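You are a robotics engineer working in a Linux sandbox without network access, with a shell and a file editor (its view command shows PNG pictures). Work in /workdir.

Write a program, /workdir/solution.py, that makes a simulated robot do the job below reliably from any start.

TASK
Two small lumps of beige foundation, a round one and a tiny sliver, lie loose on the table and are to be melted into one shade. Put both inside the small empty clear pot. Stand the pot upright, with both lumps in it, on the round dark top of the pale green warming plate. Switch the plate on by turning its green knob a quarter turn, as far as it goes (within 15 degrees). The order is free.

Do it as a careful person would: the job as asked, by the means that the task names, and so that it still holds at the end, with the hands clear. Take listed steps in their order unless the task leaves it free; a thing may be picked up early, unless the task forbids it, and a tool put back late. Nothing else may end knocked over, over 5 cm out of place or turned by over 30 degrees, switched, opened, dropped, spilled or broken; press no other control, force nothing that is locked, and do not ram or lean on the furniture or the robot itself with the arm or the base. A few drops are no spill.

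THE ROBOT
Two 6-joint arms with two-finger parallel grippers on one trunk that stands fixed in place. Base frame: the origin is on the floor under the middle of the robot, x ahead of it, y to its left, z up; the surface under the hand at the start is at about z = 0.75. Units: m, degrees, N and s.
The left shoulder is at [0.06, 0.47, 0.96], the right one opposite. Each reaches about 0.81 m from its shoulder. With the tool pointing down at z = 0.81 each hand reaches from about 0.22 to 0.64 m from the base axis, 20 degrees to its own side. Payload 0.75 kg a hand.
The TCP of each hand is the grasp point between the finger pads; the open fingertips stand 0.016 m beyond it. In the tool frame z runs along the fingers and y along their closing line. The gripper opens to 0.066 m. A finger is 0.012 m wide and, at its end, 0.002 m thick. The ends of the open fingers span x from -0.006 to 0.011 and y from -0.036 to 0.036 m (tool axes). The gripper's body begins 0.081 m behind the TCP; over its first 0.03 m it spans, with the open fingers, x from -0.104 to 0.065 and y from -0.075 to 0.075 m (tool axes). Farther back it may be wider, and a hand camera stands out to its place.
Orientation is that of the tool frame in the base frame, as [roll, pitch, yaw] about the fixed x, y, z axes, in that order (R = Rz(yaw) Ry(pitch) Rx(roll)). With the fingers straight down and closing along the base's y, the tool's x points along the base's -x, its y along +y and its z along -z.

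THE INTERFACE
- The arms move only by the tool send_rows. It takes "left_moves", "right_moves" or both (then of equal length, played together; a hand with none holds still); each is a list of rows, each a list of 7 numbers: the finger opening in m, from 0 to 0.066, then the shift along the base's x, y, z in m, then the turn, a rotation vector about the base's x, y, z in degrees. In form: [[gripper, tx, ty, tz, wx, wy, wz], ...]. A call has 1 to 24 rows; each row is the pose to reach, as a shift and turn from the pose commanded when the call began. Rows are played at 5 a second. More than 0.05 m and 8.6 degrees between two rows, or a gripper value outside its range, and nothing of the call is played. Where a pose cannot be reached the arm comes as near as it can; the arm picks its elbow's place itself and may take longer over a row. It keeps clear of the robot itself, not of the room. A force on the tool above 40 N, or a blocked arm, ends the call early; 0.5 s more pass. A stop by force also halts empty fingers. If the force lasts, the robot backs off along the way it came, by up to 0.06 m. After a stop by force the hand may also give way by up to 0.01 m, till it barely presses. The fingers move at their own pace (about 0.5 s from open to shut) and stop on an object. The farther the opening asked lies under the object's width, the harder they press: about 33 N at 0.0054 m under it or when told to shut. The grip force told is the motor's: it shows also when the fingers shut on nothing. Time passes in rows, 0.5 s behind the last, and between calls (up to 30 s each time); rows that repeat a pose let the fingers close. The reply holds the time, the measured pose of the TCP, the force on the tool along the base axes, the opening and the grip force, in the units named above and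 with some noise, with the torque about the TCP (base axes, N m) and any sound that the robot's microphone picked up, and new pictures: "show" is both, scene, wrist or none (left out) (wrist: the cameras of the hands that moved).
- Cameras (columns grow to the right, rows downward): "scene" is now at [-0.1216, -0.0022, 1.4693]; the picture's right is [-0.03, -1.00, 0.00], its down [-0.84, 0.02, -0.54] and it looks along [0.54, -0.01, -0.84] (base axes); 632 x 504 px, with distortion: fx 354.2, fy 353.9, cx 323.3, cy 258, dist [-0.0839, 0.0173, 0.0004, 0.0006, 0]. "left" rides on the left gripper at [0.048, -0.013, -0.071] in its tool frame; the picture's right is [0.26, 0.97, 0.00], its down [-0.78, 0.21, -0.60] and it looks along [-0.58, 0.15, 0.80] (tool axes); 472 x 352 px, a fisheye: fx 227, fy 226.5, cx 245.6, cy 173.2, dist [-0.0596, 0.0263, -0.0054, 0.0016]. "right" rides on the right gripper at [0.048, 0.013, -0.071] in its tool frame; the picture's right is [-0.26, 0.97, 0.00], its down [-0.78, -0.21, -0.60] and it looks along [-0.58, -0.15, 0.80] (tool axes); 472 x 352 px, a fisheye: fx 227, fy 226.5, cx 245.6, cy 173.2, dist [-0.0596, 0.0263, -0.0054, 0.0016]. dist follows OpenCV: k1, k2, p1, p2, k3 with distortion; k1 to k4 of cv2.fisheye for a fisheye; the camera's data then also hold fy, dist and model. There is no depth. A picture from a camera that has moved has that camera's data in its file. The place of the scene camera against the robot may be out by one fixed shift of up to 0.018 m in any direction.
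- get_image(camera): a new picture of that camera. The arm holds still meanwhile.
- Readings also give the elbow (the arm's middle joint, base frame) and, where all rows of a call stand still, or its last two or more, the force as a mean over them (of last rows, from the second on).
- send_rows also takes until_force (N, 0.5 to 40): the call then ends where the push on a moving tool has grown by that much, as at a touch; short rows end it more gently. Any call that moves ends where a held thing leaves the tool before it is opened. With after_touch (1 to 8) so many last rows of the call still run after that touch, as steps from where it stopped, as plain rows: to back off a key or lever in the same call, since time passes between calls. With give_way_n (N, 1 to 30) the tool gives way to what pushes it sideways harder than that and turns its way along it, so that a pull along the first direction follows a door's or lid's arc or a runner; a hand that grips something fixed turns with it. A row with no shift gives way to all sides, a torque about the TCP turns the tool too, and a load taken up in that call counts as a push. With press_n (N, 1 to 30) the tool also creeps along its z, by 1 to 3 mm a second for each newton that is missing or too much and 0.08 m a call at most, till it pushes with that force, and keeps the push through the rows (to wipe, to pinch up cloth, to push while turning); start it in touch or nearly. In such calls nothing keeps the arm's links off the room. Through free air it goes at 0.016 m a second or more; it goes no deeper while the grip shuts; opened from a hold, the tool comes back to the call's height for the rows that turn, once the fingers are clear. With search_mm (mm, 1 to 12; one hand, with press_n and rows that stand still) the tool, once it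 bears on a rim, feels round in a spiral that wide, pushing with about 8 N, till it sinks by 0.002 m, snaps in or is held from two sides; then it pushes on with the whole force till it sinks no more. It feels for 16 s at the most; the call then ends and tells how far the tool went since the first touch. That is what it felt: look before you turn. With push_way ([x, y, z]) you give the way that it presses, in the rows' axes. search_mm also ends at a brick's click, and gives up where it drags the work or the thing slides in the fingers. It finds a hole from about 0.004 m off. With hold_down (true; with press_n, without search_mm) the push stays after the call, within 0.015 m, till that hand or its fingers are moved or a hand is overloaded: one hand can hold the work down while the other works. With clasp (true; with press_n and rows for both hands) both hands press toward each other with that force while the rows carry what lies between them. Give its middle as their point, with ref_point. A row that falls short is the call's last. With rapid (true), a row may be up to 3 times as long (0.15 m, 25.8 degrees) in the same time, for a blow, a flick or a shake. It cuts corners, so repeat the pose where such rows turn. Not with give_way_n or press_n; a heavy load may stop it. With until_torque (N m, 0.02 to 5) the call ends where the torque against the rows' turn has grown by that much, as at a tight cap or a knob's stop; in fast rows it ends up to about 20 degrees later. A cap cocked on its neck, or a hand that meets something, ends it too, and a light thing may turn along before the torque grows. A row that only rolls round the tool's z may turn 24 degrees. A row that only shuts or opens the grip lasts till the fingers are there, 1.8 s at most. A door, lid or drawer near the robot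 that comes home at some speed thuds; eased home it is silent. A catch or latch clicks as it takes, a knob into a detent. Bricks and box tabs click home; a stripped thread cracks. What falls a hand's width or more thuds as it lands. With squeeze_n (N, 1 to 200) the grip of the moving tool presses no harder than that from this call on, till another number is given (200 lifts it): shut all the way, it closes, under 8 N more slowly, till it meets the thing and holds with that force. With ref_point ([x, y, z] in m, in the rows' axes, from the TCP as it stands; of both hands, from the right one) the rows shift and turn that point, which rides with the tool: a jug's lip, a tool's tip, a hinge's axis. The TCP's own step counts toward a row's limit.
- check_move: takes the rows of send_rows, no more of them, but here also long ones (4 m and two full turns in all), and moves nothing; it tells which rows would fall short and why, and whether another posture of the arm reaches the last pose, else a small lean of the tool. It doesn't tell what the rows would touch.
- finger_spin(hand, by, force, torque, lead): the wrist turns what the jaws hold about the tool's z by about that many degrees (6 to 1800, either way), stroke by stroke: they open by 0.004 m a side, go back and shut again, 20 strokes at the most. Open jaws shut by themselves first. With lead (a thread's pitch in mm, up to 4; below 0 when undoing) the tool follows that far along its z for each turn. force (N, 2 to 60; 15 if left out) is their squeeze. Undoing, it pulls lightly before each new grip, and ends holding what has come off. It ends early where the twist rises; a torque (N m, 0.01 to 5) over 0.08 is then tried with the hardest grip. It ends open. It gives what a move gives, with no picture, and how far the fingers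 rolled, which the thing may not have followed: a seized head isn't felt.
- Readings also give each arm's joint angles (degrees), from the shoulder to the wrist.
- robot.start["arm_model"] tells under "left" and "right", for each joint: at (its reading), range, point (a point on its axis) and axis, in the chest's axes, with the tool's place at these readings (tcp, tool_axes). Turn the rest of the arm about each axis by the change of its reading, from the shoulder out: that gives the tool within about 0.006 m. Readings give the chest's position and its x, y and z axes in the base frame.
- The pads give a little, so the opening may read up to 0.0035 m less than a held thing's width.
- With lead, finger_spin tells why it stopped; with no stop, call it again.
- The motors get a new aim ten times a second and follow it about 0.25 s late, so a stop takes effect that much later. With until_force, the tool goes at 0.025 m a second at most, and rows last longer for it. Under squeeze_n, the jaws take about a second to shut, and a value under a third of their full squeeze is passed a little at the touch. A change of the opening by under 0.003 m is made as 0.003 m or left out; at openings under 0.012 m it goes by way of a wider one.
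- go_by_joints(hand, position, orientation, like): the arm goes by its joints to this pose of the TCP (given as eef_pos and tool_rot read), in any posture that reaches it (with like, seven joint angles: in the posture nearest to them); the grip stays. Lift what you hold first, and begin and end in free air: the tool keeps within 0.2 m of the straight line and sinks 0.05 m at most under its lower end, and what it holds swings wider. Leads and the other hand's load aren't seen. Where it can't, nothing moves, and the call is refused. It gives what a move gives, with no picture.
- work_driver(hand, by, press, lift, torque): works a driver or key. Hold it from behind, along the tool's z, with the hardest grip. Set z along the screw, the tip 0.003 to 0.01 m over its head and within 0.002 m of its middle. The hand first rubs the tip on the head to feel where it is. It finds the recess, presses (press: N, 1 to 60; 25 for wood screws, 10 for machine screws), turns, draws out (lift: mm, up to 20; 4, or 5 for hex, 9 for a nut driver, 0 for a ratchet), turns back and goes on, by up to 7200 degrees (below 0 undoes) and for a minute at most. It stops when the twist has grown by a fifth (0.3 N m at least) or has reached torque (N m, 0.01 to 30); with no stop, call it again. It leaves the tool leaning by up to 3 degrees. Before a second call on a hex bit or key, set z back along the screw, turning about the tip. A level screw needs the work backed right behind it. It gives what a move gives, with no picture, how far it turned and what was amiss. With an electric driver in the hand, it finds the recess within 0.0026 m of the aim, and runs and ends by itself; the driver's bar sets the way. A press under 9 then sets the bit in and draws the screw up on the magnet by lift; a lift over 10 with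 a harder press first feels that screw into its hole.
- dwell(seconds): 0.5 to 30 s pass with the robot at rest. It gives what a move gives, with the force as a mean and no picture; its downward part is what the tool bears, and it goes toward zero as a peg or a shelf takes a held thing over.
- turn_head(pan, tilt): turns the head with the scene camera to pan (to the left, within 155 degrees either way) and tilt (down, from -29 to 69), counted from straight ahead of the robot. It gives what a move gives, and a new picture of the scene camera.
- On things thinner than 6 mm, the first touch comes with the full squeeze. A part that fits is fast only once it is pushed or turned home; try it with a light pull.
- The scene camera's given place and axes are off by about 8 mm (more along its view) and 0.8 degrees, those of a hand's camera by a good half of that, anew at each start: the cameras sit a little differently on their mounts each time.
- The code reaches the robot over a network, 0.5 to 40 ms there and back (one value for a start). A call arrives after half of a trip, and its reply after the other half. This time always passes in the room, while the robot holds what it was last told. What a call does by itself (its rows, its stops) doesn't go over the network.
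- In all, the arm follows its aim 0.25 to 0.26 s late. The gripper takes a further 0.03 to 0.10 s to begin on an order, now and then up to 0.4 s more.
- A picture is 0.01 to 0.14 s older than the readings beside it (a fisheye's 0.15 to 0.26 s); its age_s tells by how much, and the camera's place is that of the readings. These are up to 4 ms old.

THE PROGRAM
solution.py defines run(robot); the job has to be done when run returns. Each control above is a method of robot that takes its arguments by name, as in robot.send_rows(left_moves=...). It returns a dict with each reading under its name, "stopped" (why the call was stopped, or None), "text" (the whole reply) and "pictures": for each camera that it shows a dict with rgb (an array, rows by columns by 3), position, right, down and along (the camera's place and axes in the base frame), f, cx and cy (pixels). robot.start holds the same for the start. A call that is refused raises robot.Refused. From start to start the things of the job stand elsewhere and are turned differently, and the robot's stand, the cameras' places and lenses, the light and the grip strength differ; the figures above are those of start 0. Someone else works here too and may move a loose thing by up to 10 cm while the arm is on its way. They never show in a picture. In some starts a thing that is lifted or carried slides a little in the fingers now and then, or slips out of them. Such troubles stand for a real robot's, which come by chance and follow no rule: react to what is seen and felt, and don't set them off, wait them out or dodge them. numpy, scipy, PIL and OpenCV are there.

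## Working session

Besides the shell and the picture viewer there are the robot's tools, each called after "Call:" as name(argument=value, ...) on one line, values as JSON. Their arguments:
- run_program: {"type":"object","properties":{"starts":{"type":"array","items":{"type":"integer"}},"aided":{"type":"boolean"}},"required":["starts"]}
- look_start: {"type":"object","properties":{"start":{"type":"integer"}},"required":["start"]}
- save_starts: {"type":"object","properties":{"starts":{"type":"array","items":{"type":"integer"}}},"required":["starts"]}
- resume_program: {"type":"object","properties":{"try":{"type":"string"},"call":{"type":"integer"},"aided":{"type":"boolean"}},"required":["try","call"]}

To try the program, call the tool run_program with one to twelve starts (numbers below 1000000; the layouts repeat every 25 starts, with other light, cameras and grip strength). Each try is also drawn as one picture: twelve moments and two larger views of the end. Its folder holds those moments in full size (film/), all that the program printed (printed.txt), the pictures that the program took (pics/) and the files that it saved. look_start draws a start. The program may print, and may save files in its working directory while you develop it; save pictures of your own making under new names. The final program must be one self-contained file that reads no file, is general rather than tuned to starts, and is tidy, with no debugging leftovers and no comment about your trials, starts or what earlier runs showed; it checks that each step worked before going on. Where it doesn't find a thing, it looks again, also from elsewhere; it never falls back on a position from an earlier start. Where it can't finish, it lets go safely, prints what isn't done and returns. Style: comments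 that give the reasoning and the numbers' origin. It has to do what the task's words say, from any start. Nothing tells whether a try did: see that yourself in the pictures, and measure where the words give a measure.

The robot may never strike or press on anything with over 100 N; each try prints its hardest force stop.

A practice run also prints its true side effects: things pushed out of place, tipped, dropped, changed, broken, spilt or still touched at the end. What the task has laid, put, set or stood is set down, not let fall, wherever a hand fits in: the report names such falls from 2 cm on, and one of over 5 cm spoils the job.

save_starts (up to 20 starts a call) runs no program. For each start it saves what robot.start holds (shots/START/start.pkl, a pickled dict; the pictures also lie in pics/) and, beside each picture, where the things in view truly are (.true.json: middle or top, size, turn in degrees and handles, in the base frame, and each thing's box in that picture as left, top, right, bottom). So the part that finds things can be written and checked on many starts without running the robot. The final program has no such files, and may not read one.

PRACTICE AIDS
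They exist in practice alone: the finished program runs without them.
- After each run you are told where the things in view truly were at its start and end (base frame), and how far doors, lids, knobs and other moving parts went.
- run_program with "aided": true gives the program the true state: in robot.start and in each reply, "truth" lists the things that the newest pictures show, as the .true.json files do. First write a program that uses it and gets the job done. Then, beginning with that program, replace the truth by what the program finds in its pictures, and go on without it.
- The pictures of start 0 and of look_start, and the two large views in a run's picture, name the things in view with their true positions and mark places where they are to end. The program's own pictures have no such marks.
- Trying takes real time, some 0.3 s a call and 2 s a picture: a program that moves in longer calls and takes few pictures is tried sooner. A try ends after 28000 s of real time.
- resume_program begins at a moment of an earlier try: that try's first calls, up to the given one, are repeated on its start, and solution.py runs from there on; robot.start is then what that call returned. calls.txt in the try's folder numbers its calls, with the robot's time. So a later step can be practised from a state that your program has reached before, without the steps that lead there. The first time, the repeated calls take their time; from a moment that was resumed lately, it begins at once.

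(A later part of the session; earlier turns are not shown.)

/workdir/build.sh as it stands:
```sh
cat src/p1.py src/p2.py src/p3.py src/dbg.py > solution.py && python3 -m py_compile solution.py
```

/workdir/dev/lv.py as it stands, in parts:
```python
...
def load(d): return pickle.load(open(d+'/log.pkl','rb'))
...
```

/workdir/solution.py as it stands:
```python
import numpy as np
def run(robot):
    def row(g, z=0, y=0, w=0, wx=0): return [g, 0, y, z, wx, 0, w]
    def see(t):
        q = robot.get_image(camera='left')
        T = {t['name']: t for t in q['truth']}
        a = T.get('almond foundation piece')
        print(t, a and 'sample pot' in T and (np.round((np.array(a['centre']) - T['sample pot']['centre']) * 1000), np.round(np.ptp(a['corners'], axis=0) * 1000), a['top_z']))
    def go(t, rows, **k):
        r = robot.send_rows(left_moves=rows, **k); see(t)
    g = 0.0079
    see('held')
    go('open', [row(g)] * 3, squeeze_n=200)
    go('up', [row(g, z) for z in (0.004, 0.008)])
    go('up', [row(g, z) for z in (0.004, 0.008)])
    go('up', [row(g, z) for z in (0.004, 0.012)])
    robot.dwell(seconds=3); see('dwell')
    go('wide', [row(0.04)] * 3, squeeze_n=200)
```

```bash
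cd /workdir && sed -n 1,330p src/p3.py
```

```text
LUMPS = ("sliver", "round")
RADIUS = {"sliver": 0.005, "round": 0.0075, "pot": POT_R}
TRAVEL_Z = TABLE + 0.085
HIGH_Z = TABLE + 0.125
CARRY_Z = TABLE + 0.068


class Job:
    def __init__(self, robot):
        self.robot = robot
        self.arms = [Arm(robot, side) for side in ("left", "right")]
        self.arm = None
        self.sightings = []
        self.places = {}
        self.disc = self.knob = self.disc_home = self.room = None
        self.scene_shift = np.zeros(3)
        self.calibrated = self.switched_on = self.on_plate = False
        self.in_pot = set()
        self.sliver_let_go = False
        self.held = None
        self.sliver_heading = 0.0

    # Looking round.

    def park(self, arm):
        arm.anchor([0.28, arm.shoulder[1], 1.04, 0, 90])

    def scene(self, pan):
        view = View(self.robot.turn_head(pan=pan, tilt=50)["pictures"]["scene"])
        view.place += self.scene_shift
        return view

    def survey(self):
        for arm in [self.arm] if self.arm else self.arms:
            self.park(arm)
        wanted = {*LUMPS, *([] if self.in_pot else ["pot"])} - self.in_pot
        self.sightings, plate = [], None
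        for pan in (0, 22, -22):
            view = self.scene(pan)
            bare = open_table(view)
            openness = ndimage.uniform_filter(bare * 1.0, 45)
            ranked = [(lump["clear"] * openness[cell(lump["place"])] - 0.45, lump["kind"], lump["place"])
                      for lump in find_lumps(view)]
            ranked += [(score * min(openness[cell(place)] / 0.6, 1) - 0.42, "pot", place)
                       for score, place in find_rims(view, GRID)]
            self.sightings += [(name, place) for margin, name, place in sorted(ranked, key=lambda r: -r[0]) if margin > 0]
            if pan == 0:
                for name, place in self.sightings:
                    bare |= np.linalg.norm((GRID - place)[..., :2], axis=-1) < RADIUS["pot" if self.in_pot else name] + 0.016
                self.room = ndimage.distance_transform_edt(ndimage.binary_closing(bare, iterations=2)) * CELL
            plate = plate or find_plate(view)
            if plate and wanted <= {name for name, _ in self.sightings}:
                break
        dbg('survey', pan, [(k, mm(v[:2]).round().tolist()) for k, v in self.sightings], plate and mm(plate)[:, :2].round().tolist())
        for name, place in self.sightings:
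            if name not in self.places or not self.sighted(self.places[name], 0.025):
                self.places[name] = place
        if plate and (self.disc_home is None or apart(plate[0], self.disc) > 0.025):
            self.disc, self.knob = plate
            self.disc_home, self.switched_on = None, False
        if self.disc is None:
            raise Setback("the warming plate is not to be seen")
        self.arm = self.arm or min(self.arms, key=lambda arm: apart(arm.shoulder, self.disc))

    def sighted(self, place, within):
        return any(apart(place, seen) < within for _, seen in self.sightings)

    def go_above(self, place, z, turn=0, beyond=0.0):
        arm = self.arm
        point = at_height(place, z) + beyond * along(arm.bearing(place) + turn)
        if arm.aim[2] < z - 0.02:
            arm.move(at_height(arm.aim, z))
        arm.move(point, turn, arm.steepest(point, turn))

    def spot(self, view, name, near, within=0.15):
        if name == "pot":
            span = np.arange(-within - 0.02, within + 0.02, 0.001)
            found = [(score, place) for score, place in find_rims(view, table_grid(near[0] + span, near[1] + span))
                     if apart(place, near) < within and score > (0.25 if apart(place, near) < 0.008 else 0.42)]
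            if not found:
                return None
            foot, quality = fit_pot(view, at_height(max(found, key=lambda f: f[0])[1], TABLE), 0.005)
            dbg('pot', ['%.2f' % f[0] for f in found], '%.2f' % quality, mm(foot))
            return at_height(view.on_level(view.project(foot + 0.014 * UP), TABLE + 0.014), TABLE)
        pot = self.places.get("pot", np.zeros(3))
        found = [lump for lump in find_lumps(view) if lump["kind"] == name and apart(lump["place"], near) < within
                 and (not self.in_pot or apart(lump["place"], pot) > POT_R)]
        if not found:
            return None
        lump = max(found, key=lambda lump: lump["clear"] - 3 * apart(lump["place"], near))
        if name == "sliver":
            outline = view.on_level(lump["pixels"], lump["place"][2])[:, :2]
            smear = 0.006 * (view.place - lump["place"])[:2] / (view.place - lump["place"])[2]
            self.sliver_heading = heading(np.linalg.eigh(np.cov(outline.T) - np.outer(smear, smear) / 12)[1][:, 1])
        dbg(name, mm(lump['place']), mm(lump['size']), '%.2f' % lump['clear'], '%.0f' % self.sliver_heading)
        return lump["place"]

    def in_reach(self, place):
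        return place[0] > 0.22 and 0.25 < apart(place, self.arm.shoulder) < 0.7

    def locate(self, name, z=TRAVEL_Z):
        """Stand over a thing and measure its place; if it is gone, search the table for it."""
        home = self.places.get(name, np.array([0.33, self.arm.shoulder[1] / 5, TABLE]))
        sweep = [p for p in [*(home + circle(0.08, 0, 5)), *(home + circle(0.17, 0, 9))] if self.room[cell(p)] > 0.015]
        others = [place for _, place in sorted(self.sightings, key=lambda seen: seen[0] != name)[:4]]
        for place in filter(self.in_reach, [home, *sweep[:5]] if self.held else [home, *others, *sweep]):
            for _ in range(3):
                self.go_above(place, z if apart(place, home) < 0.03 else max(z, CARRY_Z), beyond=0.015)
                view = self.arm.look()
                expected, place = place, self.spot(view, name, place)
                if place is None or not self.in_reach(place):
                    break
                if apart(place, expected) < 0.012:
                    self.places[name] = place
                    return view
        raise NotFound(f"the {name} is not to be found")

    # Calibration.

    def calibrate_camera(self):
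        arm = self.arm
        view = arm.look()
        corners = np.array([[0.009, side * arm.opening() / 2, TIP[2]] for side in (-1, 1)])
        seen = [finger_corner(view, corner) for corner in corners]

        def miss(shift):
            arm.camera_shift = shift / 1000
            return (arm.locate(view).project(view.tcp + corners @ view.tool.T) - seen).ravel()

        fit = optimize.least_squares(miss, np.zeros(3))
        dbg('cam', fit.x, fit.fun)
        good = np.abs(fit.fun).max() < 2.5 and np.linalg.norm(fit.x) < 15
        arm.camera_shift = fit.x / 1000 * good
        return good

    def calibrate(self):
        arm = self.arm
        sighting = next((place for name, place in self.sightings if name == "round"), None)
        self.locate("round", HIGH_Z)
        place = self.places["round"]
        arm.grip(OPEN)
        for turn in (-40, -80, 0, 40, 80):
            self.go_above(place, TRAVEL_Z, turn * np.sign(arm.shoulder[1]))
            if self.calibrate_camera():
                break
        arm.grip(0.04)
        sights = []
        for turn, dip, distance in ((-70, 90, 0.06), (-60, 62, 0.10), (0, 62, 0.10), (60, 62, 0.10),
                                    (70, 90, 0.06), (0, 90, 0.12), (0, 90, 0.03)):
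            dip = min(dip, arm.steepest(place + distance * UP, turn))
            point = place - distance * arm.axes(np.r_[place, turn, dip])[:, 2]
            if arm.joints(np.r_[point, turn, dip])[2] < 44 * DEG:
                turn /= 2
                dip = min(dip, arm.steepest(place + distance * UP, turn))
                point = place - distance * arm.axes(np.r_[place, turn, dip])[:, 2]
            arm.move(point, turn, dip)
            view = arm.look()
            lumps = [lump for lump in find_lumps(view) if lump["kind"] == "round" and apart(lump["place"], place) < 0.035]
            sights += [(view, lump["pixel"]) for lump in lumps[:1]]

        def miss(x):
            arm.offsets, arm.lift = np.r_[0, x[:5]] * DEG, x[5] / 1000
            self.places["round"] = mark = place + np.r_[x[6:], 0] / 1000
            errors = [(arm.locate(v).project(mark) - pixel) / v.pixels_per_mm(mark) for v, pixel in sights]
            return np.r_[np.ravel(errors) / 0.6, (x[:6] - [-0.7, 0, 0, 0, 0, 0]) / [0.8, 0.6, 2.5, 1.5, 1.5, 3]]

        fit = optimize.least_squares(miss, np.zeros(8), loss="soft_l1", f_scale=2)
        dbg('offsets', fit.x, fit.fun[:-6] * 0.6)
        if len(sights) < 5 or np.sqrt(np.mean(miss(fit.x) ** 2)) > 2.5:
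            miss(np.zeros(8))
            raise Setback("the views of the round lump do not agree")
        measured = self.places["round"]
        dbg('true', mm(measured - self.robot.true('sand foundation piece')))
        if sighting is not None:
            self.scene_shift += at_height(measured - sighting, 0)
            dbg('shift', mm(self.scene_shift))
            self.places = {}
            self.survey()
            if not self.sighted(measured, 0.006):
                self.scene_shift[:] = 0
                raise Setback("the round lump has moved")
        self.calibrated = True

    # The plate and its knob.

    def measure_plate(self, search):
        view = self.arm.look()
        knob, knob_quality = fit_cylinder(view, self.knob, KNOB_R, KNOB_H, search)
        green = sample(colours(view)[1], view.project(knob + circle(0.005, 0.005, 12))).mean()
        disc, disc_quality = fit_cylinder(view, self.disc - 0.002 * UP + knob - self.knob, DISC_R, 0.002, 0.016)
        t = self.robot.true
        dbg('knob', mm(knob - t('knob') + .007 * UP), '%.2f %.3f' % (knob_quality, green), 'disc', mm(disc + .002 * UP - t('plate top')), '%.2f' % disc_quality, mm(apart(knob, disc)))
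        if knob_quality < 0.4 or green < 0.012 or disc_quality < 0.25 or abs(apart(knob, disc) - KNOB_TO_DISC) > 0.012:
            raise Setback("the warming plate is not where it was")
        level = (knob[2] + disc[2]) / 2
        self.knob = view.on_level(view.project(knob), level)
        facing = heading(view.on_level(view.project(disc), level) - self.knob)
        self.disc = self.knob + KNOB_TO_DISC * along(facing) + (DISC_Z - KNOB_Z) * UP
        if self.disc_home is None:
            self.disc_home = self.disc
        turned = wrap(facing + 153 - pointer_heading(view, knob))
        dbg('turned %.0f' % turned, self.robot.T.get('warming plate knob', {}).get('now'), self.robot.T.get('warming plate top', {}).get('yaw'), mm(t('plate top')))
        return turned

    def view_plate(self):
        arm = self.arm
        point = at_height(self.knob, HIGH_Z) - 0.03 * along(arm.bearing(self.knob))
        if arm.aim[2] < HIGH_Z - 0.01:
            arm.move(at_height(arm.aim, HIGH_Z))
        arm.move(point, 0, min(arm.steepest(point, 0, self.knob_elbow()), 70))
        return self.measure_plate(0.035)

    def knob_elbow(self):
        arm = self.arm
        if arm.steepest(self.knob_grip(32), 32) > 65:
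            return 48
        point = self.knob_grip(2)
        return next((elbow for elbow in (32, 34, 36) if arm.joints(np.r_[point, 2, arm.steepest(point, 2, elbow)])[1] < 80 * DEG), 38)

    def knob_grip(self, turn):
        """Where the fingertips go so that the knob's axis passes through the pads, just above the housing."""
        slant = np.cos(self.arm.steepest(self.knob, turn, 34) * DEG)
        return self.knob + 0.007 * slant * along(self.arm.bearing(self.knob) + turn) + (0.004 + 0.005 * slant) * UP

    def work_knob(self, first, last, pull=0.0, squeeze=12):
        arm, elbow = self.arm, self.knob_elbow()
        arm.move(self.knob_grip(first) + 0.035 * UP, first, elbow=elbow)
        self.measure_plate(0.015)
        arm.move(self.knob_grip(first) + 0.015 * UP, elbow=elbow, step=0.01)
        arm.move(self.knob_grip(first), elbow=elbow, step=0.006, fine=True)
        dbg('knob grip', first, last, mm(pull), 'e', elbow, 'dip %.0f' % arm.aim[4], mm(arm.tip() - arm.aim[:3]))
        if abs(arm.grip(0, squeeze) - 2 * KNOB_R) > 0.004:
            raise Setback("the fingers did not close on the knob")
        self.knob, self.disc = (p - pull * along(arm.bearing(self.knob)) for p in (self.knob, self.disc))
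        arm.move(self.knob_grip(last), last, elbow=elbow, step=0.004, free=False)
        arm.grip(0.036)
        arm.move(arm.aim[:3] + 0.06 * UP, elbow=elbow, step=0.015)
        return self.measure_plate(0.02)

    def draw_plate(self, distance):
        distance = min(distance, 0.041 - apart(self.disc, self.disc_home))
        if distance > 0.008:
            self.work_knob(6, 6, distance, squeeze=25)

    def switch_on(self):
        arm = self.arm
        arm.grip(0.036)
        turned = self.view_plate()
        trails_clockwise = wrap(heading(self.disc - self.knob) - arm.bearing(self.knob)) > 0
        self.draw_plate(max(apart(self.knob, arm.shoulder) - 0.715,
                            (apart(self.disc, arm.shoulder) - 0.745) * trails_clockwise))
        squeeze, at_stop = 12, False
        for _ in range(9):
            widest = next((t for t in (32, 27, 22) if arm.steepest(self.knob_grip(t), t, self.knob_elbow()) > 37), 17)
            stroke = np.clip(105 - turned, 12, widest - 2)
            before, turned = turned, self.work_knob(2 + stroke, 2, squeeze=squeeze)
            at_stop = turned > 80 and before + stroke > 102
            if at_stop:
                break
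            if turned - before < stroke / 2:
                squeeze = min(2 * squeeze, 33)
        self.draw_plate(apart(self.disc, arm.shoulder) - 0.745)
        arm.fold()
        if not at_stop:
            raise Setback(f"the knob stands at {turned:.0f} degrees")
        self.switched_on = True

    # Picking up and setting down on the table.

    def clearance(self, points, name):
        """How far the nearest other thing is from these points on the table."""
        others = [other for other in self.places if other != name and other not in self.in_pot]
        return min(min([self.room[cell(p)]] + [apart(p, self.places[o]) - RADIUS[o] for o in others]) for p in points)

    def finger_room(self, name, place, turn):
        across = along(self.arm.bearing(place) + turn + 90)
        return self.clearance([place + across * side * (RADIUS[name] + 0.016) for side in (-1, 1)], name)

    def best_turn(self, name):
        arm, place = self.arm, at_height(self.places[name], TABLE)

        def cost(turn):
            askew = abs(wrap(arm.bearing(place) + turn - self.sliver_heading, 180)) if name == "sliver" else 0
            return 0.2 * abs(turn) + askew + 4000 * max(0.022 - self.finger_room(name, place, turn), 0)

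        for turn in sorted(range(-90, 91, 10), key=cost):
            dip = arm.steepest(place + 0.03 * UP, turn)
            if dip > 45 and arm.allows(np.r_[place - 0.01 * UP, turn, dip]):
                return turn, dip
        raise Setback(f"the {name} is out of reach")

    def pick(self, name, turn, dip):
        arm = self.arm
        slant = np.cos(dip * DEG)
        floor = TABLE + 0.005 * slant
        place = self.places[name]
        beyond = along(arm.bearing(place) + turn) * slant * (0.007 if name == "pot" else 0.004)
        arm.grip(2 * RADIUS[name] + 0.018)
        arm.move(at_height(place + beyond, max(arm.aim[2], TRAVEL_Z)), turn, dip)
        arm.move(at_height(place + beyond, floor + 0.035))
        view = arm.look()
        if name == "pot" and self.in_pot:
            area, seen = beige_at(view, at_height(place, TABLE + 0.008), 0.012)
            dbg('pot check', area)
            if area < 10:
                place = None
        else:
            place = self.spot(view, name, place, 0.012)
        if place is None:
            raise Setback(f"the {name} is not where it was")
        arm.move(at_height(place + beyond, floor + 0.022), step=0.01, fine=True)
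        arm.move(at_height(place + beyond, floor + 0.005), step=0.008)
        felt = arm.touch_down() - floor
        if felt > 0.009:
            raise Setback(f"a finger came down on something beside the {name}")
        if dip > 70:
            arm.lift -= felt
            arm.aim[2] -= felt
        else:
            floor += felt
        if name != "pot":
            area, outline = beige_at(arm.look(), place, RADIUS[name] + 0.007)
            if area < 10:
                raise Setback(f"the {name} is not between the fingers")
            place, width = outline.mean(0), 4 * np.std(outline @ arm.pose()[1][:, 1])
            dbg('down', area, mm(place - arm.tip()), mm(width))
        self.places[name] = place
        arm.move(at_height(place + beyond, floor + (0.0006 if name == "sliver" else 0.0012)), fine=True)
```

```bash
cd /workdir && sed -n 331,800p src/p3.py; cat src/dbg.py
```

```text
        self.held = name
        gap = arm.grip(0, 12) if name == "pot" else arm.grip(0.7 * width if name == "round" else 0.0015, 1.5)
        dbg('grip', name, turn, '%.0f' % dip, mm(gap), arm.read('grasp_force'), mm(arm.tip() - arm.aim[:3]))
        arm.move(at_height(arm.aim, floor + 0.03), step=0.01)
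        dbg('lifted', mm(arm.opening()), arm.read('grasp_force'))
        if arm.opening() < POT_R if name == "pot" else beige_at(arm.look(), place, 0.005)[0] > 10:
            self.held = None
            raise Setback(f"the {name} did not come up")

    def carry(self, point, dip=None):
        """Move a held thing as low as what lies on the way allows."""
        arm = self.arm
        if min(self.room[cell(p)] for p in np.linspace(arm.aim[:3], point, 30)) < 0.02:
            arm.move(at_height(arm.aim, CARRY_Z), step=0.015)
            arm.move(at_height(point, CARRY_Z), dip=dip, step=0.02)
        arm.move(point, dip=dip, step=0.02)

    def set_pot_down(self, place):
        arm = self.arm
        slant = np.cos(arm.aim[4] * DEG)
        point = place + along(arm.bearing(place) + arm.aim[3]) * 0.007 * slant + 0.005 * slant * UP
        arm.move(point + 0.012 * UP, step=0.008)
        felt = arm.touch_down() - point[2]
        dbg('set down', mm(felt), mm(arm.tip() - point), mm(arm.opening()), arm.read_joints() / DEG)
        if arm.opening() < POT_R:
            raise Setback("the pot has slipped out of the fingers")
        arm.grip(0.048)
        self.held, self.places["pot"] = None, place
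        arm.fold()
        arm.move(at_height(arm.aim, max(arm.aim[2], place[2] + 0.07)), step=0.015)

    def suits_pot(self, place, dip):
        """Whether the pot can be taken from there with the hand in line with the arm at this dip."""
        arm = self.arm
        behind = [place - d * along(arm.bearing(place)) for d in np.arange(0.04, 0.14 if dip < 55 else 0.05, 0.02)]
        return (self.finger_room("pot", place, 0) > 0.008 and self.clearance(behind, "pot") > 0.015
                and arm.allows(np.r_[at_height(place, TABLE - 0.008), 0, dip]))

    def shift_pot(self):
        """Take the pot to the nearest roomy part of the table."""
        arm, pot = self.arm, self.places["pot"]
        spots = [at_height(p, TABLE) for p in GRID[::5, ::5][self.room[::5, ::5] > 0.045]
                 if p[0] > 0.325 and 0.36 < apart(p, arm.shoulder) < 0.54 and self.clearance([p], "pot") > 0.05]
        spots.sort(key=lambda p: apart(p, pot))
        spot = next((p for p in spots[:60:3] if self.suits_pot(p, self.plate_stance()[1])), None)
        if spot is None:
            raise Setback("there is no room to move the pot to")
        turn, dip = self.best_turn("pot")
        dbg('shift pot', mm(spot))
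        self.pick("pot", turn, min(dip, arm.steepest(spot + 0.03 * UP, turn)))
        self.carry(at_height(spot, arm.aim[2]))
        self.set_pot_down(spot)

    # The lumps.

    def look_into_pot(self):
        view = self.locate("pot")
        pot = self.places["pot"]
        area, outline = beige_at(view, pot + 0.007 * UP, 0.0125)
        for turn in (-70, 70) if self.sliver_let_go else ():
            if area < 5:
                self.go_above(pot, TABLE + 0.045, turn)
                area, outline = beige_at(self.arm.look(), pot + 0.007 * UP, 0.0125)
        dbg('in pot', area, area and mm(outline.mean(0) - pot), 'true', mm(self.robot.true('almond foundation p') - self.robot.true('sample pot')), mm(self.robot.true('sand foundation p') - self.robot.true('sample pot')))
        self.in_pot.discard("round")
        if area >= 5:
            self.in_pot.add("round" if area > 150 else "sliver")
        return along(heading(outline.mean(0) - pot)) if area >= 5 else np.zeros(3)

    def let_go(self, point):
        arm, pinch, wide = self.arm, self.arm.gap, self.arm.opening() + 0.0065
        for again in range(6):
            arm.move(at_height(point, TABLE + POT_H + 0.012), step=0.01, fine=True)
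            arm.move(point, step=0.005, fine=True)
            if again:
                arm.grip(pinch, 1.5)
            dbg('release', mm(arm.tip() - arm.aim[:3]), mm(arm.opening()), 'dip %.0f' % arm.aim[4])
            arm.grip(wide)
            arm.move(at_height(point, TABLE + 0.04), step=0.01)
            half = arm.grip(0.04) / 2
            view, (tip, tool) = arm.look(), arm.pose()
            clinging = sum(beige_at(view, tip + tool @ [0, side * (half - 0.002), -0.001], 0.008)[0] for side in (-1, 1))
            dbg('clinging', clinging, 'true z', mm(self.robot.true('almond foundation p')[2]))
            if clinging < 3:
                break
            arm.grip(wide)
        self.held = None

    def fill_pot(self):
        arm = self.arm
        taken_side = self.look_into_pot()
        for name in LUMPS:
            if name in self.in_pot:
                continue
            try:
                self.locate(name)
            except NotFound:
                if name == "round" or not self.sliver_let_go:
                    raise
                print("The sliver is not on the table, so it is taken to lie hidden in the pot.")
                self.in_pot.add(name)
                continue
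            if apart(self.places[name], self.places["pot"]) < 0.048:
                self.shift_pot()
                self.locate(name)
            self.pick(name, *self.best_turn(name))
            arm.move(at_height(arm.aim, TABLE + 0.045), step=0.015)
            self.locate("pot", TABLE + 0.045)
            slant = np.cos(arm.aim[4] * DEG)
            depth = 0.005 if name == "sliver" and not self.in_pot else -0.001
            mouth = self.places["pot"] + (POT_H - depth) * UP - 0.0015 * taken_side
            self.sliver_let_go |= name == "sliver"
            self.let_go(mouth + slant * (0.004 * along(arm.bearing(mouth)) + 0.005 * UP))
            self.places[name] = self.places["pot"]
            taken_side = self.look_into_pot()
            if name not in self.in_pot:
                raise Setback(f"the {name} is not to be seen in the pot")

    # The pot onto the plate.

    def plate_stance(self):
        """The point of the disc nearest its middle that the hand can serve, and the dip for it."""
        arm = self.arm
        out = along(arm.bearing(self.disc))
        for short in np.arange(0, 0.027, 0.002):
            point = self.disc + (0.005 - short) * out
            dip = min(arm.steepest(point), arm.steepest(point + 0.045 * UP))
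            if dip < 60:
                dip = max(min(arm.steepest(point, 0, 32), 60), 38)
            q = arm.joints(np.r_[point, 0, dip])
            if q[1] < 80.5 * DEG and q[2] > 30 * DEG:
                return self.disc - short * out, dip
        self.switched_on = False
        raise Setback("the warming plate is out of reach")

    def put_pot_on_plate(self):
        arm = self.arm
        dip = min(self.plate_stance()[1], arm.steepest(self.places["pot"] + 0.06 * UP))
        if not self.suits_pot(self.places["pot"], dip):
            self.shift_pot()
            self.locate("pot")
            dip = min(self.plate_stance()[1], arm.steepest(self.places["pot"] + 0.06 * UP))
        self.pick("pot", 0, dip)
        arm.move(at_height(arm.aim, CARRY_Z), step=0.015)
        arm.move(self.plate_stance()[0] + 0.045 * UP, step=0.015)
        view = arm.look()
        disc, quality = fit_cylinder(view, self.disc - 0.002 * UP, DISC_R, 0.002, 0.012)
        dbg('disc', mm(disc + 0.002 * UP - self.disc), '%.2f' % quality)
        if quality < 0.25 or apart(disc, self.disc) > 0.012:
            raise Setback("the warming plate is not where it was")
        self.set_pot_down(self.plate_stance()[0])
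        self.on_plate = True

    def check(self):
        self.arm.grip(0.048)
        turned = self.view_plate()
        view = self.arm.look()
        self.arm.fold()
        area, outline = beige_at(view, at_height(self.places["pot"], self.disc[2] + 0.009), 0.02)
        dbg('check', area, area and mm(outline.mean(0) - self.disc), 'true', mm(self.robot.true('sample pot') - self.robot.true('plate top')))
        self.switched_on = turned > 80
        self.on_plate = area > 60 and apart(outline.mean(0), self.disc) < DISC_R - POT_R
        if not self.on_plate:
            raise Setback("the filled pot is not to be seen on the plate")
        if not self.switched_on:
            raise Setback(f"the knob stands at {turned:.0f} degrees")
        self.park(self.arm)

    def put_back(self):
        arm, place = self.arm, at_height(self.places[self.held], TABLE)
        if self.held == "pot" and arm.opening() < POT_R:
            self.places["pot"] = at_height(arm.tip(), TABLE)
            self.on_plate = apart(arm.tip(), self.disc) < DISC_R
            self.in_pot -= set() if self.on_plate else {"sliver"}
            return
        arm.fold()
        self.carry(at_height(place, TABLE + 0.04))
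        if self.held == "pot":
            self.set_pot_down(place)
        else:
            self.let_go(place + 0.006 * UP)

    def withdraw(self):
        arm = self.arm
        if self.held:
            self.put_back()
        self.held = None
        arm.grip(max(arm.gap, 0.04))
        arm.fold()
        arm.move(at_height(arm.aim, max(arm.aim[2], HIGH_Z)))

    def attempt(self):
        if self.arm:
            self.withdraw()
        self.survey()
        if not self.calibrated:
            self.calibrate()
        if not self.switched_on:
            self.switch_on()
        if not self.on_plate:
            self.fill_pot()
            self.put_pot_on_plate()
        self.check()

    def undone(self):
        return ([f"the {name} is not in the pot" for name in LUMPS if name not in self.in_pot]
                + ["the pot is not on the plate"] * (not self.on_plate)
                + ["the plate is not switched on"] * (not self.switched_on))


def run(robot):
    job = Job(robot)
    for _ in range(5):
        try:
            return job.attempt()
        except (Setback, robot.Refused) as setback:
            print(f"Setback: {setback}")
            dbg('SETBACK', setback)
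    if job.arm:
        with contextlib.suppress(Setback, robot.Refused):
            job.withdraw()
    print("Not done:", "; ".join(job.undone()) or "the last check")


import pickle, traceback
np.set_printoptions(precision=2, suppress=True, linewidth=170)
REC = []
def dbg(*a):
    print('[%d]' % (REC[0].n if REC else 0), *a, file=open('dbg.txt', 'a'))
def mm(x): return np.round(np.array(x, float) * 1000, 1)
class Rec:
    def __init__(s, robot):
        s.r = robot; s.log = [('start', {}, robot.start)]; s.Refused = robot.Refused; s.start = robot.start; s.n = 0; s.T = {}; s.note(robot.start)
    def note(s, o):
        for t in o.get('truth') or []:
            s.T[t['name'] + (' top' if 'top' in t else '')] = t
    def true(s, n):
        t = [t for k, t in s.T.items() if n in k]
        return np.array(t[0].get('centre', t[0].get('top'))) if t else np.full(3, np.nan)
    def __getattr__(s, n):
        f = getattr(s.r, n)
        def g(**k):
            o = f(**k); s.log.append((n, k, o)); s.n += 1; s.note(o)
            return o
        return g
    def tag(s, t): s.log.append(('tag', {}, t))
_look = Arm.look
def _look2(s):
    v = _look(s); s.robot.tag(('view', v.place.copy(), v.axes.copy(), v.tcp.copy(), v.tool.copy(), float(s.read('finger_gap')))); return v
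Arm.look = _look2
_run = run
def run(robot):
    rb = Rec(robot); REC[:] = [rb]
    try: _run(rb)
    finally: pickle.dump(rb.log, open('log.pkl', 'wb'))
```

```bash
cd /workdir && sh build.sh && ls runs | tail -20 && cat dev/tr.py dev/calls.py dev/cm.py && cat runs/022_start4/dbg.txt
```

```text
011_start3
012_start0
013_start12
014_start3
015_start0
016_start0
017_start0
018_start0
019_start0
020_start0
021_start0
021_start10
021_start24
022_start1
022_start4
022_start5
022_start6
022_start7
022_start8
023_start5
import sys,pickle,numpy as np
L=[e for e in pickle.load(open(sys.argv[1]+'/log.pkl','rb')) if e[0]!='tag']
for i in range(int(sys.argv[2]),int(sys.argv[3])+1):
    n,k,o=L[i]
    if n!='send_rows': print(i,n,[(t['name'][:4],np.round(np.array(t['centre'])*1000).tolist(),t.get('tilt','')) for t in o.get('truth') or [] if 'piece' in t['name'] or 'pot' in t['name']]); continue
    h='left' if 'left_moves' in k else 'right'; r=np.array(k[h+'_moves'])
    print(i,len(r),'t',o['clock'],np.round(np.array(o[h+'_eef_pos'])*1000,1).tolist(),'cmd %.1f'%(r[-1,0]*1000),k.get('squeeze_n',''),'gap %.1f'%(o[h+'_finger_gap']*1000),o[h+'_grasp_force'],(o['stopped'] or '')[:60],o.get('sound',''))
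import sys,pickle,numpy as np
L=[e for e in pickle.load(open(sys.argv[1]+'/log.pkl','rb')) if e[0]!='tag']
for i in range(int(sys.argv[2]),int(sys.argv[3])+1):
    n,k,o=L[i]
    if n!='send_rows': print(i,n); continue
    h='left' if 'left_moves' in k else 'right'; r=np.array(k[h+'_moves'])
    print(i,len(r),np.round(r[-1,1:4]*1000,1).tolist(),np.round(np.array(o[h+'_eef_pos'])*1000,1).tolist(),o[h+'_contact_force'],np.array(o[h+'_joint angles'])[[0,1,3,4,5,6]].tolist(),o[h+'_finger_gap'],o[h+'_grasp_force'],o['stopped'] or '')
"""cm.py RUN a b : measured minus summed command (no resync), mm and deg"""
import sys,pickle,numpy as np
from scipy.spatial.transform import Rotation as R
np.set_printoptions(precision=1,suppress=True,linewidth=170)
L=[e for e in pickle.load(open(sys.argv[1]+'/log.pkl','rb')) if e[0]!='tag']
for i,(n,k,o) in enumerate(L):
    if n=='go_by_joints': p=np.array(k['position']); r=R.from_euler('xyz',k['orientation'],degrees=True); h=k['hand']; P=globals().setdefault('P',{}); P[h]=(p,r)
    if n=='send_rows':
        h='left' if 'left_moves' in k else 'right'; row=np.array(k[h+'_moves'][-1]); p,r=P[h]
        p=p+row[1:4]; r=R.from_rotvec(row[4:],degrees=True)*r
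        mp=np.array(o[h+'_eef_pos']); mr=R.from_euler('xyz',o[h+'_tool_rot'],degrees=True)
        if int(sys.argv[2])<=i<=int(sys.argv[3]): print(i,len(k[h+'_moves']),row[1:4]*1000,mp*1000,(mp-p)*1000,(mr*r.inv()).as_rotvec(degrees=True),o[h+'_contact_force'],(o['stopped'] or '')[:18])
        P[h]=(mp,mr) if o['stopped'] else (p,r)
[3] survey 0 [('pot', [440.0, -66.0]), ('sliver', [306.0, -90.0]), ('round', [262.0, -160.0])] [[670.0, -204.0], [598.0, -212.0]]
[5] round [ 259.2 -167.5  756. ] [14.2 14.8] 1.00 0
[8] cam [-0.58  2.31 -1.66] [-0.18 -0.6   0.11  0.56]
[23] offsets [-0.92 -0.02  1.67 -1.22  0.45  1.27 -0.62 16.84] [ 0.22  0.15 -0.5   0.24  0.74 -0.19 -0.25  0.01  0.49 -0.26 -0.07  0.98  0.12 -0.26]
[23] true [4.6 3.3 0. ]
[23] shift [-3.8  9.   0. ]
[25] survey 0 [('sliver', [302.0, -81.0]), ('pot', [436.0, -58.0]), ('round', [259.0, -151.0]), ('sliver', [462.0, -205.0])] [[666.0, -194.0], [594.0, -202.0]]
[28] knob [4.  6.7 4.6] 0.70 0.040 disc [2.8 5.2 8.2] 0.68 70.5
[28] turned 1 0.0 -108.0 [ 662. -199.  774.]
[30] knob [2.6 5.  8.3] 0.64 0.052 disc [2.3 3.9 9.5] 0.61 71.4
[30] turned 3 0.0 -108.0 [ 662. -199.  774.]
[36] knob grip 32.0 2 0.0 e 48 dip 75 [-0.7 -0.8 -0.4]
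[41] knob [1.3 6.8 9.2] 0.62 0.045 disc [ 2.7  5.  10.2] 0.63 71.8
[41] turned 30 28.3 -109.0 [ 662. -199.  774.]
[43] knob [2.4 5.2 8.2] 0.64 0.055 disc [3.3 4.  9. ] 0.61 71.4
[43] turned 34 28.3 -109.0 [ 662. -199.  774.]
[49] knob grip 32.0 2 0.0 e 48 dip 75 [-0.5 -0.7 -1.2]
[54] knob [2.9 6.2 8.6] 0.63 0.052 disc [ 2.8  3.9 10.2] 0.64 71.5
[54] turned 64 60.0 -108.0 [ 664. -197.  774.]
[56] knob [3.7 5.6 8. ] 0.65 0.053 disc [3.2 3.7 9.5] 0.60 71.0
[56] turned 65 60.0 -108.0 [ 664. -197.  774.]
[59] knob grip 32.0 2 0.0 e 48 dip 74 [-0.   0.7  0.7]
[64] knob [1.4 5.1 7.1] 0.63 0.053 disc [1.7 4.6 8. ] 0.63 71.6
[64] turned 93 89.9 -110.0 [ 663. -198.  774.]
[66] knob [2.4 5.5 8.2] 0.64 0.054 disc [ 1.9  4.7 10.2] 0.60 70.8
[66] turned 93 89.9 -110.0 [ 663. -198.  774.]
[71] knob grip 14.0 2 0.0 e 48 dip 76 [ 0.3  0.5 -0.4]
[76] knob [4.  7.  8.3] 0.64 0.053 disc [ 3.5  4.6 11.1] 0.64 70.7
[76] turned 94 90.0 -111.0 [ 662. -197.  774.]
[78] pot ['0.80'] 0.29 [433.2 -55.2 758.8]
[78] in pot 0.0 0.0 true [-135.  -22.   -5.] [-178.  -92.   -2.]
[80] sliver [299.8 -81.  753. ] [4.  9.8] 1.00 130
[85] sliver [300.5 -78.6 753. ] [ 4. 11.] 1.00 128
[91] touch [756.7 756.8 756.8 756.8 756.8]
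[93] down 44.0 [ 1.3 -4.1  3. ] 4.9
[97] !! stopped in row 3 (right hand): the held thing left the tool; the commanded pose is now the measured one 0.0 27.1 [-4.6 -6.8 -0.6]
[98] grip sliver 70 90 1.6 1.2 [0.4 1.9 0.1]
[99] lifted 1.4 0.6
[103] pot ['0.89'] 0.30 [434.2 -55.4 750.6]
[113] release [ 0.3 -0.9  1.4] 1.4 dip 82
[117] clinging 0.0 true z 754.0
[120] pot ['0.60'] 0.25 [434.8 -55.  750.9]
[120] in pot 132.0 [-5.6  4.   7. ] true [-5.  6. -4.] [-178.  -92.   -2.]
[122] round [ 256.7 -153.9  756. ] [14.6 15.2] 1.00 128
[127] round [ 255.  -151.9  756. ] [15.5 15.8] 1.00 128
[141] touch [758.2 757.7 756.2 754.9 754.  751.  750.2 750.  750. ]
[143] down 213.25 [ 4.7 12.1  5.4] 16.4
[149] grip round -30 90 14.4 1.0 [ 1.8 -2.   4. ]
[150] lifted 14.4 0.8
[154] pot ['0.78'] 0.29 [433.9 -56.  751.9]
[164] release [ 2.6 -0.6  2. ] 14.4 dip 83
[168] clinging 0.0 true z 754.0
[171] pot ['0.39'] 0.22 [437.  -55.9 749.6]
[171] in pot 311.5 [-1.3 -1.3  7. ] true [-5.  6. -4.] [-1. -3.  1.]
[176] pot check 237.0
[187] touch [758.5 757.9 756.6 755.6 755.6 755.6]
[194] grip pot 0 60 29.8 9.7 [ 4.5 -2.6  0.9]
[195] lifted 29.8 9.5
[198] disc [-0.8  1.7 -5.3] 0.53
[203] touch [797.9 793.1 793.  792.  791.7]
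[204] set down 5.5 [ 9.7 -8.2 12.6] 29.8 [24.6  68.63 38.27 -6.2  45.3   4.  ]
[212] knob [ 3.1  7.3 -0.6] 0.68 0.052 disc [3.  5.2 1.9] 0.79 71.1
[212] turned 94 90.0 -111.0 [ 662. -197.  774.]
[213] check 246.75 [ 9.1 -9.   9. ] true [  9. -10.   9.]
```

```bash
cd /workdir && python3 dev/tr.py runs/022_start4 92 122; python3 dev/cm.py runs/022_start4 92 104; python3 - <<'E'
import pickle
L=[e for e in pickle.load(open('runs/022_start4/log.pkl','rb')) if e[0]!='tag']
print(L[97][1]); print(L[97][2]['text'])
print(L[149][2]['text'])
E
grep -h '!!' runs/02*/dbg.txt | cut -c1-200
```

```text
92 1 t 148.5 [297.6, -83.4, 764.2] cmd 28.0  gap 28.2 0.0  
93 get_image [('almo', [297.0, -84.0, 753.0], ''), ('samp', [432.0, -62.0, 758.0], 0), ('sand', [254.0, -154.0, 756.0], '')]
94 6 t 150.3 [300.2, -86.8, 764.0] cmd 28.0  gap 28.2 0.0  
95 4 t 151.6 [299.7, -87.1, 764.0] cmd 28.0  gap 27.7 0.0  
96 4 t 152.9 [299.3, -87.6, 764.3] cmd 28.0  gap 28.2 0.1  
97 3 t 156.0 [298.9, -86.9, 764.4] cmd 1.5 1.5 gap 0.0 27.1 stopped in row 3 (right hand): the held thing left the tool; 
98 3 t 157.6 [299.2, -85.7, 764.9] cmd 1.5 1.5 gap 1.6 1.2  
99 8 t 159.7 [302.1, -80.6, 804.3] cmd 1.5  gap 1.4 0.6  
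100 get_image [('samp', [432.0, -62.0, 758.0], 0), ('sand', [254.0, -154.0, 756.0], '')]
101 7 t 161.7 [301.8, -81.7, 817.4] cmd 1.5  gap 1.4 1.4  
102 17 t 165.6 [447.2, -44.3, 813.5] cmd 1.5  gap 1.4 0.7  
103 get_image [('samp', [432.0, -62.0, 758.0], 0), ('sand', [254.0, -154.0, 756.0], '')]
104 8 t 168.0 [438.4, -59.8, 797.3] cmd 1.5  gap 1.4 1.2  
105 4 t 169.3 [437.8, -60.6, 796.2] cmd 1.5  gap 1.4 1.4  
106 4 t 170.6 [437.4, -60.9, 794.7] cmd 1.5  gap 1.4 1.6  
107 4 t 171.9 [436.0, -63.2, 792.0] cmd 1.5  gap 1.4 1.3  
108 4 t 173.2 [436.3, -62.5, 793.1] cmd 1.5  gap 1.4 1.3  
109 9 t 175.6 [437.2, -60.9, 780.9] cmd 1.5  gap 1.4 1.2  
110 4 t 176.9 [437.1, -62.3, 779.5] cmd 1.5  gap 1.4 1.3  
111 4 t 178.2 [435.8, -62.5, 777.8] cmd 1.5  gap 1.4 1.5  
112 4 t 179.5 [435.6, -62.4, 777.0] cmd 1.5  gap 1.4 0.8  
113 4 t 180.9 [435.1, -63.0, 776.5] cmd 1.5  gap 1.4 0.9  
114 3 t 182.6 [434.7, -63.1, 776.5] cmd 7.9 200 gap 7.0 0.1  
115 8 t 184.8 [440.5, -61.1, 807.9] cmd 7.9  gap 7.0 0.1  
116 3 t 186.9 [440.3, -61.2, 808.1] cmd 40.0 200 gap 40.0 0.0  
117 get_image [('almo', [427.0, -56.0, 754.0], ''), ('samp', [432.0, -62.0, 758.0], 0), ('sand', [254.0, -154.0, 756.0], '')]
118 7 t 188.9 [440.0, -59.8, 853.0] cmd 40.0  gap 40.0 0.1  
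119 6 t 190.8 [449.1, -49.2, 850.4] cmd 40.0  gap 40.0 0.0  
120 get_image [('almo', [427.0, -56.0, 754.0], ''), ('samp', [432.0, -62.0, 758.0], 0), ('sand', [254.0, -154.0, 756.0], '')]
121 12 t 193.8 [270.2, -140.2, 855.9] cmd 40.0  gap 40.0 0.1  
122 get_image [('samp', [432.0, -62.0, 758.0], 0), ('sand', [254.0, -154.0, 756.0], '')]
92 1 [ 2.8  4.4 12.6] [297.6 -83.4 764.2] [-3.4 -5.3 -9.4] [-1.3  0.8  0.1] [-6.4, -9.2, 1.1] 
94 6 [ 0.9 -4.   0.5] [300.2 -86.8 764. ] [ -1.7  -4.6 -10.1] [-1.2  0.8  0.1] [4.1, 9.7, 1.3] 
95 4 [-0.3 -0.1  0. ] [299.7 -87.1 764. ] [ -1.8  -4.8 -10.2] [-1.1  0.8 -0.1] [6.8, 10.6, 2.3] 
96 4 [-0.3  0.   0.1] [299.3 -87.6 764.3] [-2.  -5.4 -9.9] [-1.2  0.7 -0.2] [-2.6, -4.8, 0.2] 
97 3 [0. 0. 0.] [298.9 -86.9 764.4] [-2.4 -4.7 -9.8] [-1.2  0.7 -0.2] [-4.6, -6.8, -0.6] stopped in row 3 (
98 3 [2.2 4.8 9.8] [299.2 -85.7 764.9] [-1.9 -3.6 -9.3] [-0.9  0.5 -0.3] [6.8, 10.6, -5.9] 
99 8 [ 0.1 -0.1 29.6] [302.1 -80.6 804.3] [0.9 1.6 0.5] [ 0.  -0.1  0.1] [1.9, 2.6, 1.1] 
101 7 [-0.2 -0.6 14.3] [301.8 -81.7 817.4] [ 0.8  1.  -0.7] [ 0.1 -0.  -0.1] [-3.4, -4.6, -1.9] 
102 17 [147.2  36.8   1.5] [447.2 -44.3 813.5] [-0.9  1.7 -6.1] [-1.6 -0.2 -0.2] [11.1, 13.4, 0.0] 
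104 8 [-10.4 -12.3 -16. ] [438.4 -59.8 797.3] [ 0.6 -1.5 -6.3] [-1.9 -0.1 -0.2] [-4.8, -7.0, -2.0] 
{'right_moves': [[0.0015, 0.0, 0.0, 0.0, 0.0, 0.0, 0.0], [0.0015, 0.0, 0.0, 0.0, 0.0, 0.0, 0.0], [0.0015, 0.0, 0.0, 0.0, 0.0, 0.0, 0.0]], 'squeeze_n': 1.5}
clock: 156.0
left_eef_pos: [0.2836, 0.4698, 1.0529]
left_tool_rot: [180.0, -0.6, -179.8]
left_contact_force: [-0.1, 0.5, -0.2]
left_mean force: [0.21, -0.06, -0.03]
left_moment: [0.01, 0.0, -0.03]
left_finger_gap: 0.0659
left_grasp_force: 0.1
left_joint angles: [0.0, -25.2, 0.0, 116.0, 0.0, 89.9, 0.1]
left_elbow: [-0.0139, 0.47, 1.2569]
right_eef_pos: [0.2989, -0.0869, 0.7644]
right_tool_rot: [178.4, -1.9, -50.6]
right_contact_force: [-4.6, -6.8, -0.6]
right_mean force: [-1.33, -2.65, -0.22]
right_moment: [0.35, -0.26, 0.04]
right_finger_gap: 0.0
right_grasp_force: 27.1
right_joint angles: [58.6, 38.0, 0.0, 92.8, -1.7, 51.4, -69.7]
right_elbow: [0.1801, -0.2722, 1.16]
right joints allow a turn about the tool's z of: [240.0, -100.0]
chest position: [0.0001, 0.0001, 0.96]
chest axes: [[1.0, 0.0, 0.0], [0.0, 1.0, 0.0], [0.0, 0.0, 1.0]]
head pan, tilt: [0.0, 50.1]
stopped in row 3 (right hand): the held thing left the tool; the commanded pose is now the measured one
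clock: 224.8
left_eef_pos: [0.2836, 0.4698, 1.053]
left_tool_rot: [180.0, -0.6, -179.9]
left_contact_force: [0.5, 0.5, 0.4]
left_mean force: [0.18, 0.16, -0.06]
left_moment: [0.01, -0.01, 0.02]
left_finger_gap: 0.0659
left_grasp_force: 0.0
left_joint angles: [0.0, -25.3, 0.0, 116.0, 0.0, 89.9, 0.1]
left_elbow: [-0.0139, 0.47, 1.2569]
right_eef_pos: [0.2625, -0.1634, 0.7709]
right_tool_rot: [-177.0, -1.5, -151.2]
right_contact_force: [-0.3, 0.0, 2.5]
right_mean force: [-2.21, -2.17, 1.96]
right_moment: [-0.34, 0.12, 0.03]
right_finger_gap: 0.0144
right_grasp_force: 1.0
right_joint angles: [57.6, 26.4, 0.0, 114.2, -2.8, 42.2, 30.8]
right_elbow: [0.1602, -0.312, 1.202]
right joints allow a turn about the tool's z of: [140.0, -200.0]
chest position: [0.0001, 0.0001, 0.96]
chest axes: [[1.0, 0.0, 0.0], [0.0, 1.0, 0.0], [0.0, 0.0, 1.0]]
head pan, tilt: [0.0, 50.1]
[74] !! stopped in row 9 (left hand): the held thing left the tool; the commanded pose is now the measured one clock: 106.1
[79] !! stopped in row 3 (left hand): the held thing left the tool; the commanded pose is now the measured one 1.2 0.6 [-1.1  0.6 -0.2]
[102] !! stopped in row 3 (left hand): the held thing left the tool; the commanded pose is now the measured one 1.6 3.0 [-1.1  0.8 -0.8]
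[97] !! stopped in row 3 (right hand): the held thing left the tool; the commanded pose is now the measured one 0.0 27.1 [-4.6 -6.8 -0.6]
[106] !! stopped in row 2 (left hand): the held thing left the tool; the commanded pose is now the measured one 1.8 2.1 [-1.  -0.3  4.9]
[196] !! stopped in row 3 (left hand): the held thing left the tool; the commanded pose is now the measured one 2.2 2.1 [  9.5 -14.5   1.5]
[379] !! out of reach 47.9 0.1 [ 10.5 -11.2  -7.4]
[124] !! stopped in row 3 (left hand): the held thing left the tool; the commanded pose is now the measured one 2.2 0.6 [ 2.5 -0.9  1.3]
[252] !! out of reach 48.1 0.1 [11.5 -9.7 -6.4]
[205] !! stopped in row 5 (left hand): the held thing left the tool; the commanded pose is now the measured one 1.9 0.0 [ 1.1 -2.5  0.2]
```

```bash
cd /workdir && grep '!!' runs/02*/dbg.txt | cut -c1-80; echo; python3 dev/cm.py runs/022_start8 198 222; echo; cat runs/022_start5/dbg.txt | grep -n -E 'SETBACK|survey'
```

```text
runs/020_start0/dbg.txt:[74] !! stopped in row 9 (left hand): the held thing lef
runs/021_start24/dbg.txt:[79] !! stopped in row 3 (left hand): the held thing le
runs/022_start1/dbg.txt:[102] !! stopped in row 3 (left hand): the held thing le
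runs/022_start4/dbg.txt:[97] !! stopped in row 3 (right hand): the held thing le
runs/022_start5/dbg.txt:[106] !! stopped in row 2 (left hand): the held thing le
runs/022_start5/dbg.txt:[196] !! stopped in row 3 (left hand): the held thing le
runs/022_start5/dbg.txt:[379] !! out of reach 47.9 0.1 [ 10.5 -11.2  -7.4]
runs/022_start7/dbg.txt:[124] !! stopped in row 3 (left hand): the held thing le
runs/022_start7/dbg.txt:[252] !! out of reach 48.1 0.1 [11.5 -9.7 -6.4]
runs/022_start8/dbg.txt:[205] !! stopped in row 5 (left hand): the held thing le

198 1 [-0.2  0.5 -1.5] [304.7 -17.8 764. ] [-0.5  1.  -1.3] [ 0.3  0.  -0.1] [-4.0, 8.3, 8.3] 
199 1 [-0.2  0.5 -1.5] [304.8 -17.8 764. ] [-0.1  0.5  0.2] [ 0.1 -0.  -0.1] [-10.4, 21.4, 7.8] 
200 1 [ 2.7 -4.7 14. ] [304.7 -17.8 763.9] [ -2.9   5.2 -13.8] [ 1.5  0.8 -0.1] [-0.4, -1.3, 0.3] 
202 6 [-1.  -0.9  0.6] [304.1 -18.5 763.6] [ -2.5   5.3 -14.7] [ 1.5  0.7 -0. ] [7.7, -16.2, 2.9] 
203 4 [-0.1  0.   0.1] [304.2 -18.2 764.1] [ -2.4   5.6 -14.3] [ 1.5  0.7 -0.1] [-3.7, 6.1, -0.7] 
204 3 [0. 0. 0.] [304.4 -18.3 764.3] [ -2.2   5.5 -14.1] [ 1.5  0.7 -0. ] [-3.7, 5.8, 0.6] 
205 8 [ 0.   0.6 29.4] [304.8 -18.6 790.7] [ -1.8   4.6 -17.2] [ 1.7  0.7 -0.1] [1.1, -2.5, 0.2] stopped in row 5 (
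206 1 [ 2.1 -5.  17.2] [304.9 -19.  790.7] [ -2.    4.6 -17.2] [ 1.7  0.9 -0.3] [3.8, -6.9, -6.7] 
208 7 [-0.1  0.5 15.2] [306.4 -23.2 819.4] [-0.4 -0.2 -3.7] [ 0.1  0.1 -0.3] [5.5, -12.3, -0.5] 
209 12 [43.6 34.  -1. ] [349.5   9.6 819.9] [-1.  -1.3 -2.2] [-0.3  1.   0. ] [8.3, -14.4, -1.2] 
211 8 [-13.1  16.4 -17.7] [337.2  26.1 803.3] [-0.1 -1.2 -1.1] [-0.2  0.9  0.3] [4.5, -8.1, -0.7] 
212 4 [-0.4  0.2 -0.9] [335.6  27.  801.3] [-1.3 -0.5 -2.2] [-0.3  1.2  0.1] [0.3, 0.2, -1.0] 
213 4 [-0.4  0.3 -1.2] [334.3  27.4 799.6] [-2.2 -0.4 -2.7] [-0.2  1.  -0.2] [-2.5, 4.9, -1.0] 
214 4 [ 0.   0.4 -0.9] [334.6  28.4 799.8] [-2.   0.2 -1.6] [-0.   1.1 -0.2] [-0.5, 1.5, -0.4] 
215 4 [ 0.1  0.4 -0.9] [334.9  29.3 799.6] [-1.7  0.7 -0.9] [0. 1. 0.] [-7.5, 11.1, -1.1] 
216 9 [ -0.1  -0.1 -17.9] [335.2  29.1 782.8] [-1.3  0.6  0.2] [-0.3  1.  -0. ] [-1.6, 2.0, -0.9] 
217 4 [-0.2 -0.  -0.8] [335.7  29.9 781.5] [-0.6  1.4 -0.3] [-0.1  1.   0.1] [-2.3, 3.8, -1.4] 
218 4 [-0.4 -0.  -0.9] [334.5  29.5 780.8] [-1.4  1.  -0.2] [-0.   0.9 -0.2] [0.7, -1.5, -1.5] 
219 4 [-0.2  0.2 -0.9] [335.6  30.4 779.1] [-0.1  1.7 -0.9] [0.  0.8 0.1] [-2.1, 3.8, -1.6] 
220 4 [ 0.  -0.  -0.1] [334.1  29.7 778.8] [-1.6  1.  -1.1] [-0.   0.9 -0.2] [1.1, -1.7, -1.1] 
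221 3 [0. 0. 0.] [334.1  29.6 778.8] [-1.6  0.9 -1.1] [-0.2  1.2 -0.2] [-3.0, 3.3, -1.3] 
222 8 [ 0.4  0.1 28. ] [336.3  26.1 811.2] [ 0.3 -2.7  3.2] [-0.6  0.6 -0.1] [1.5, -1.9, -0.5] 

1:[3] survey 0 [('sliver', [275.0, 78.0]), ('pot', [290.0, -38.0]), ('round', [294.0, -4.0])] [[782.0, 202.0], [717.0, 170.0]]
8:[27] survey 0 [('sliver', [273.0, 98.0]), ('pot', [288.0, -18.0]), ('round', [292.0, 16.0])] [[780.0, 224.0], [715.0, 192.0]]
50:[125] SETBACK the sliver is not to be seen in the pot
51:[129] survey 0 [('sliver', [361.0, 3.0]), ('pot', [288.0, -18.0]), ('round', [292.0, 16.0])] [[774.0, 222.0], [709.0, 190.0]]
61:[162] SETBACK the sliver did not come up
62:[166] survey 0 [('sliver', [354.0, 9.0]), ('pot', [288.0, -18.0]), ('round', [292.0, 16.0])] [[774.0, 222.0], [709.0, 190.0]]
106:[379] SETBACK a move ended early: out of reach
107:[383] survey 0 [('round', [380.0, 58.0])] [[772.0, 220.0], [707.0, 188.0]]
```

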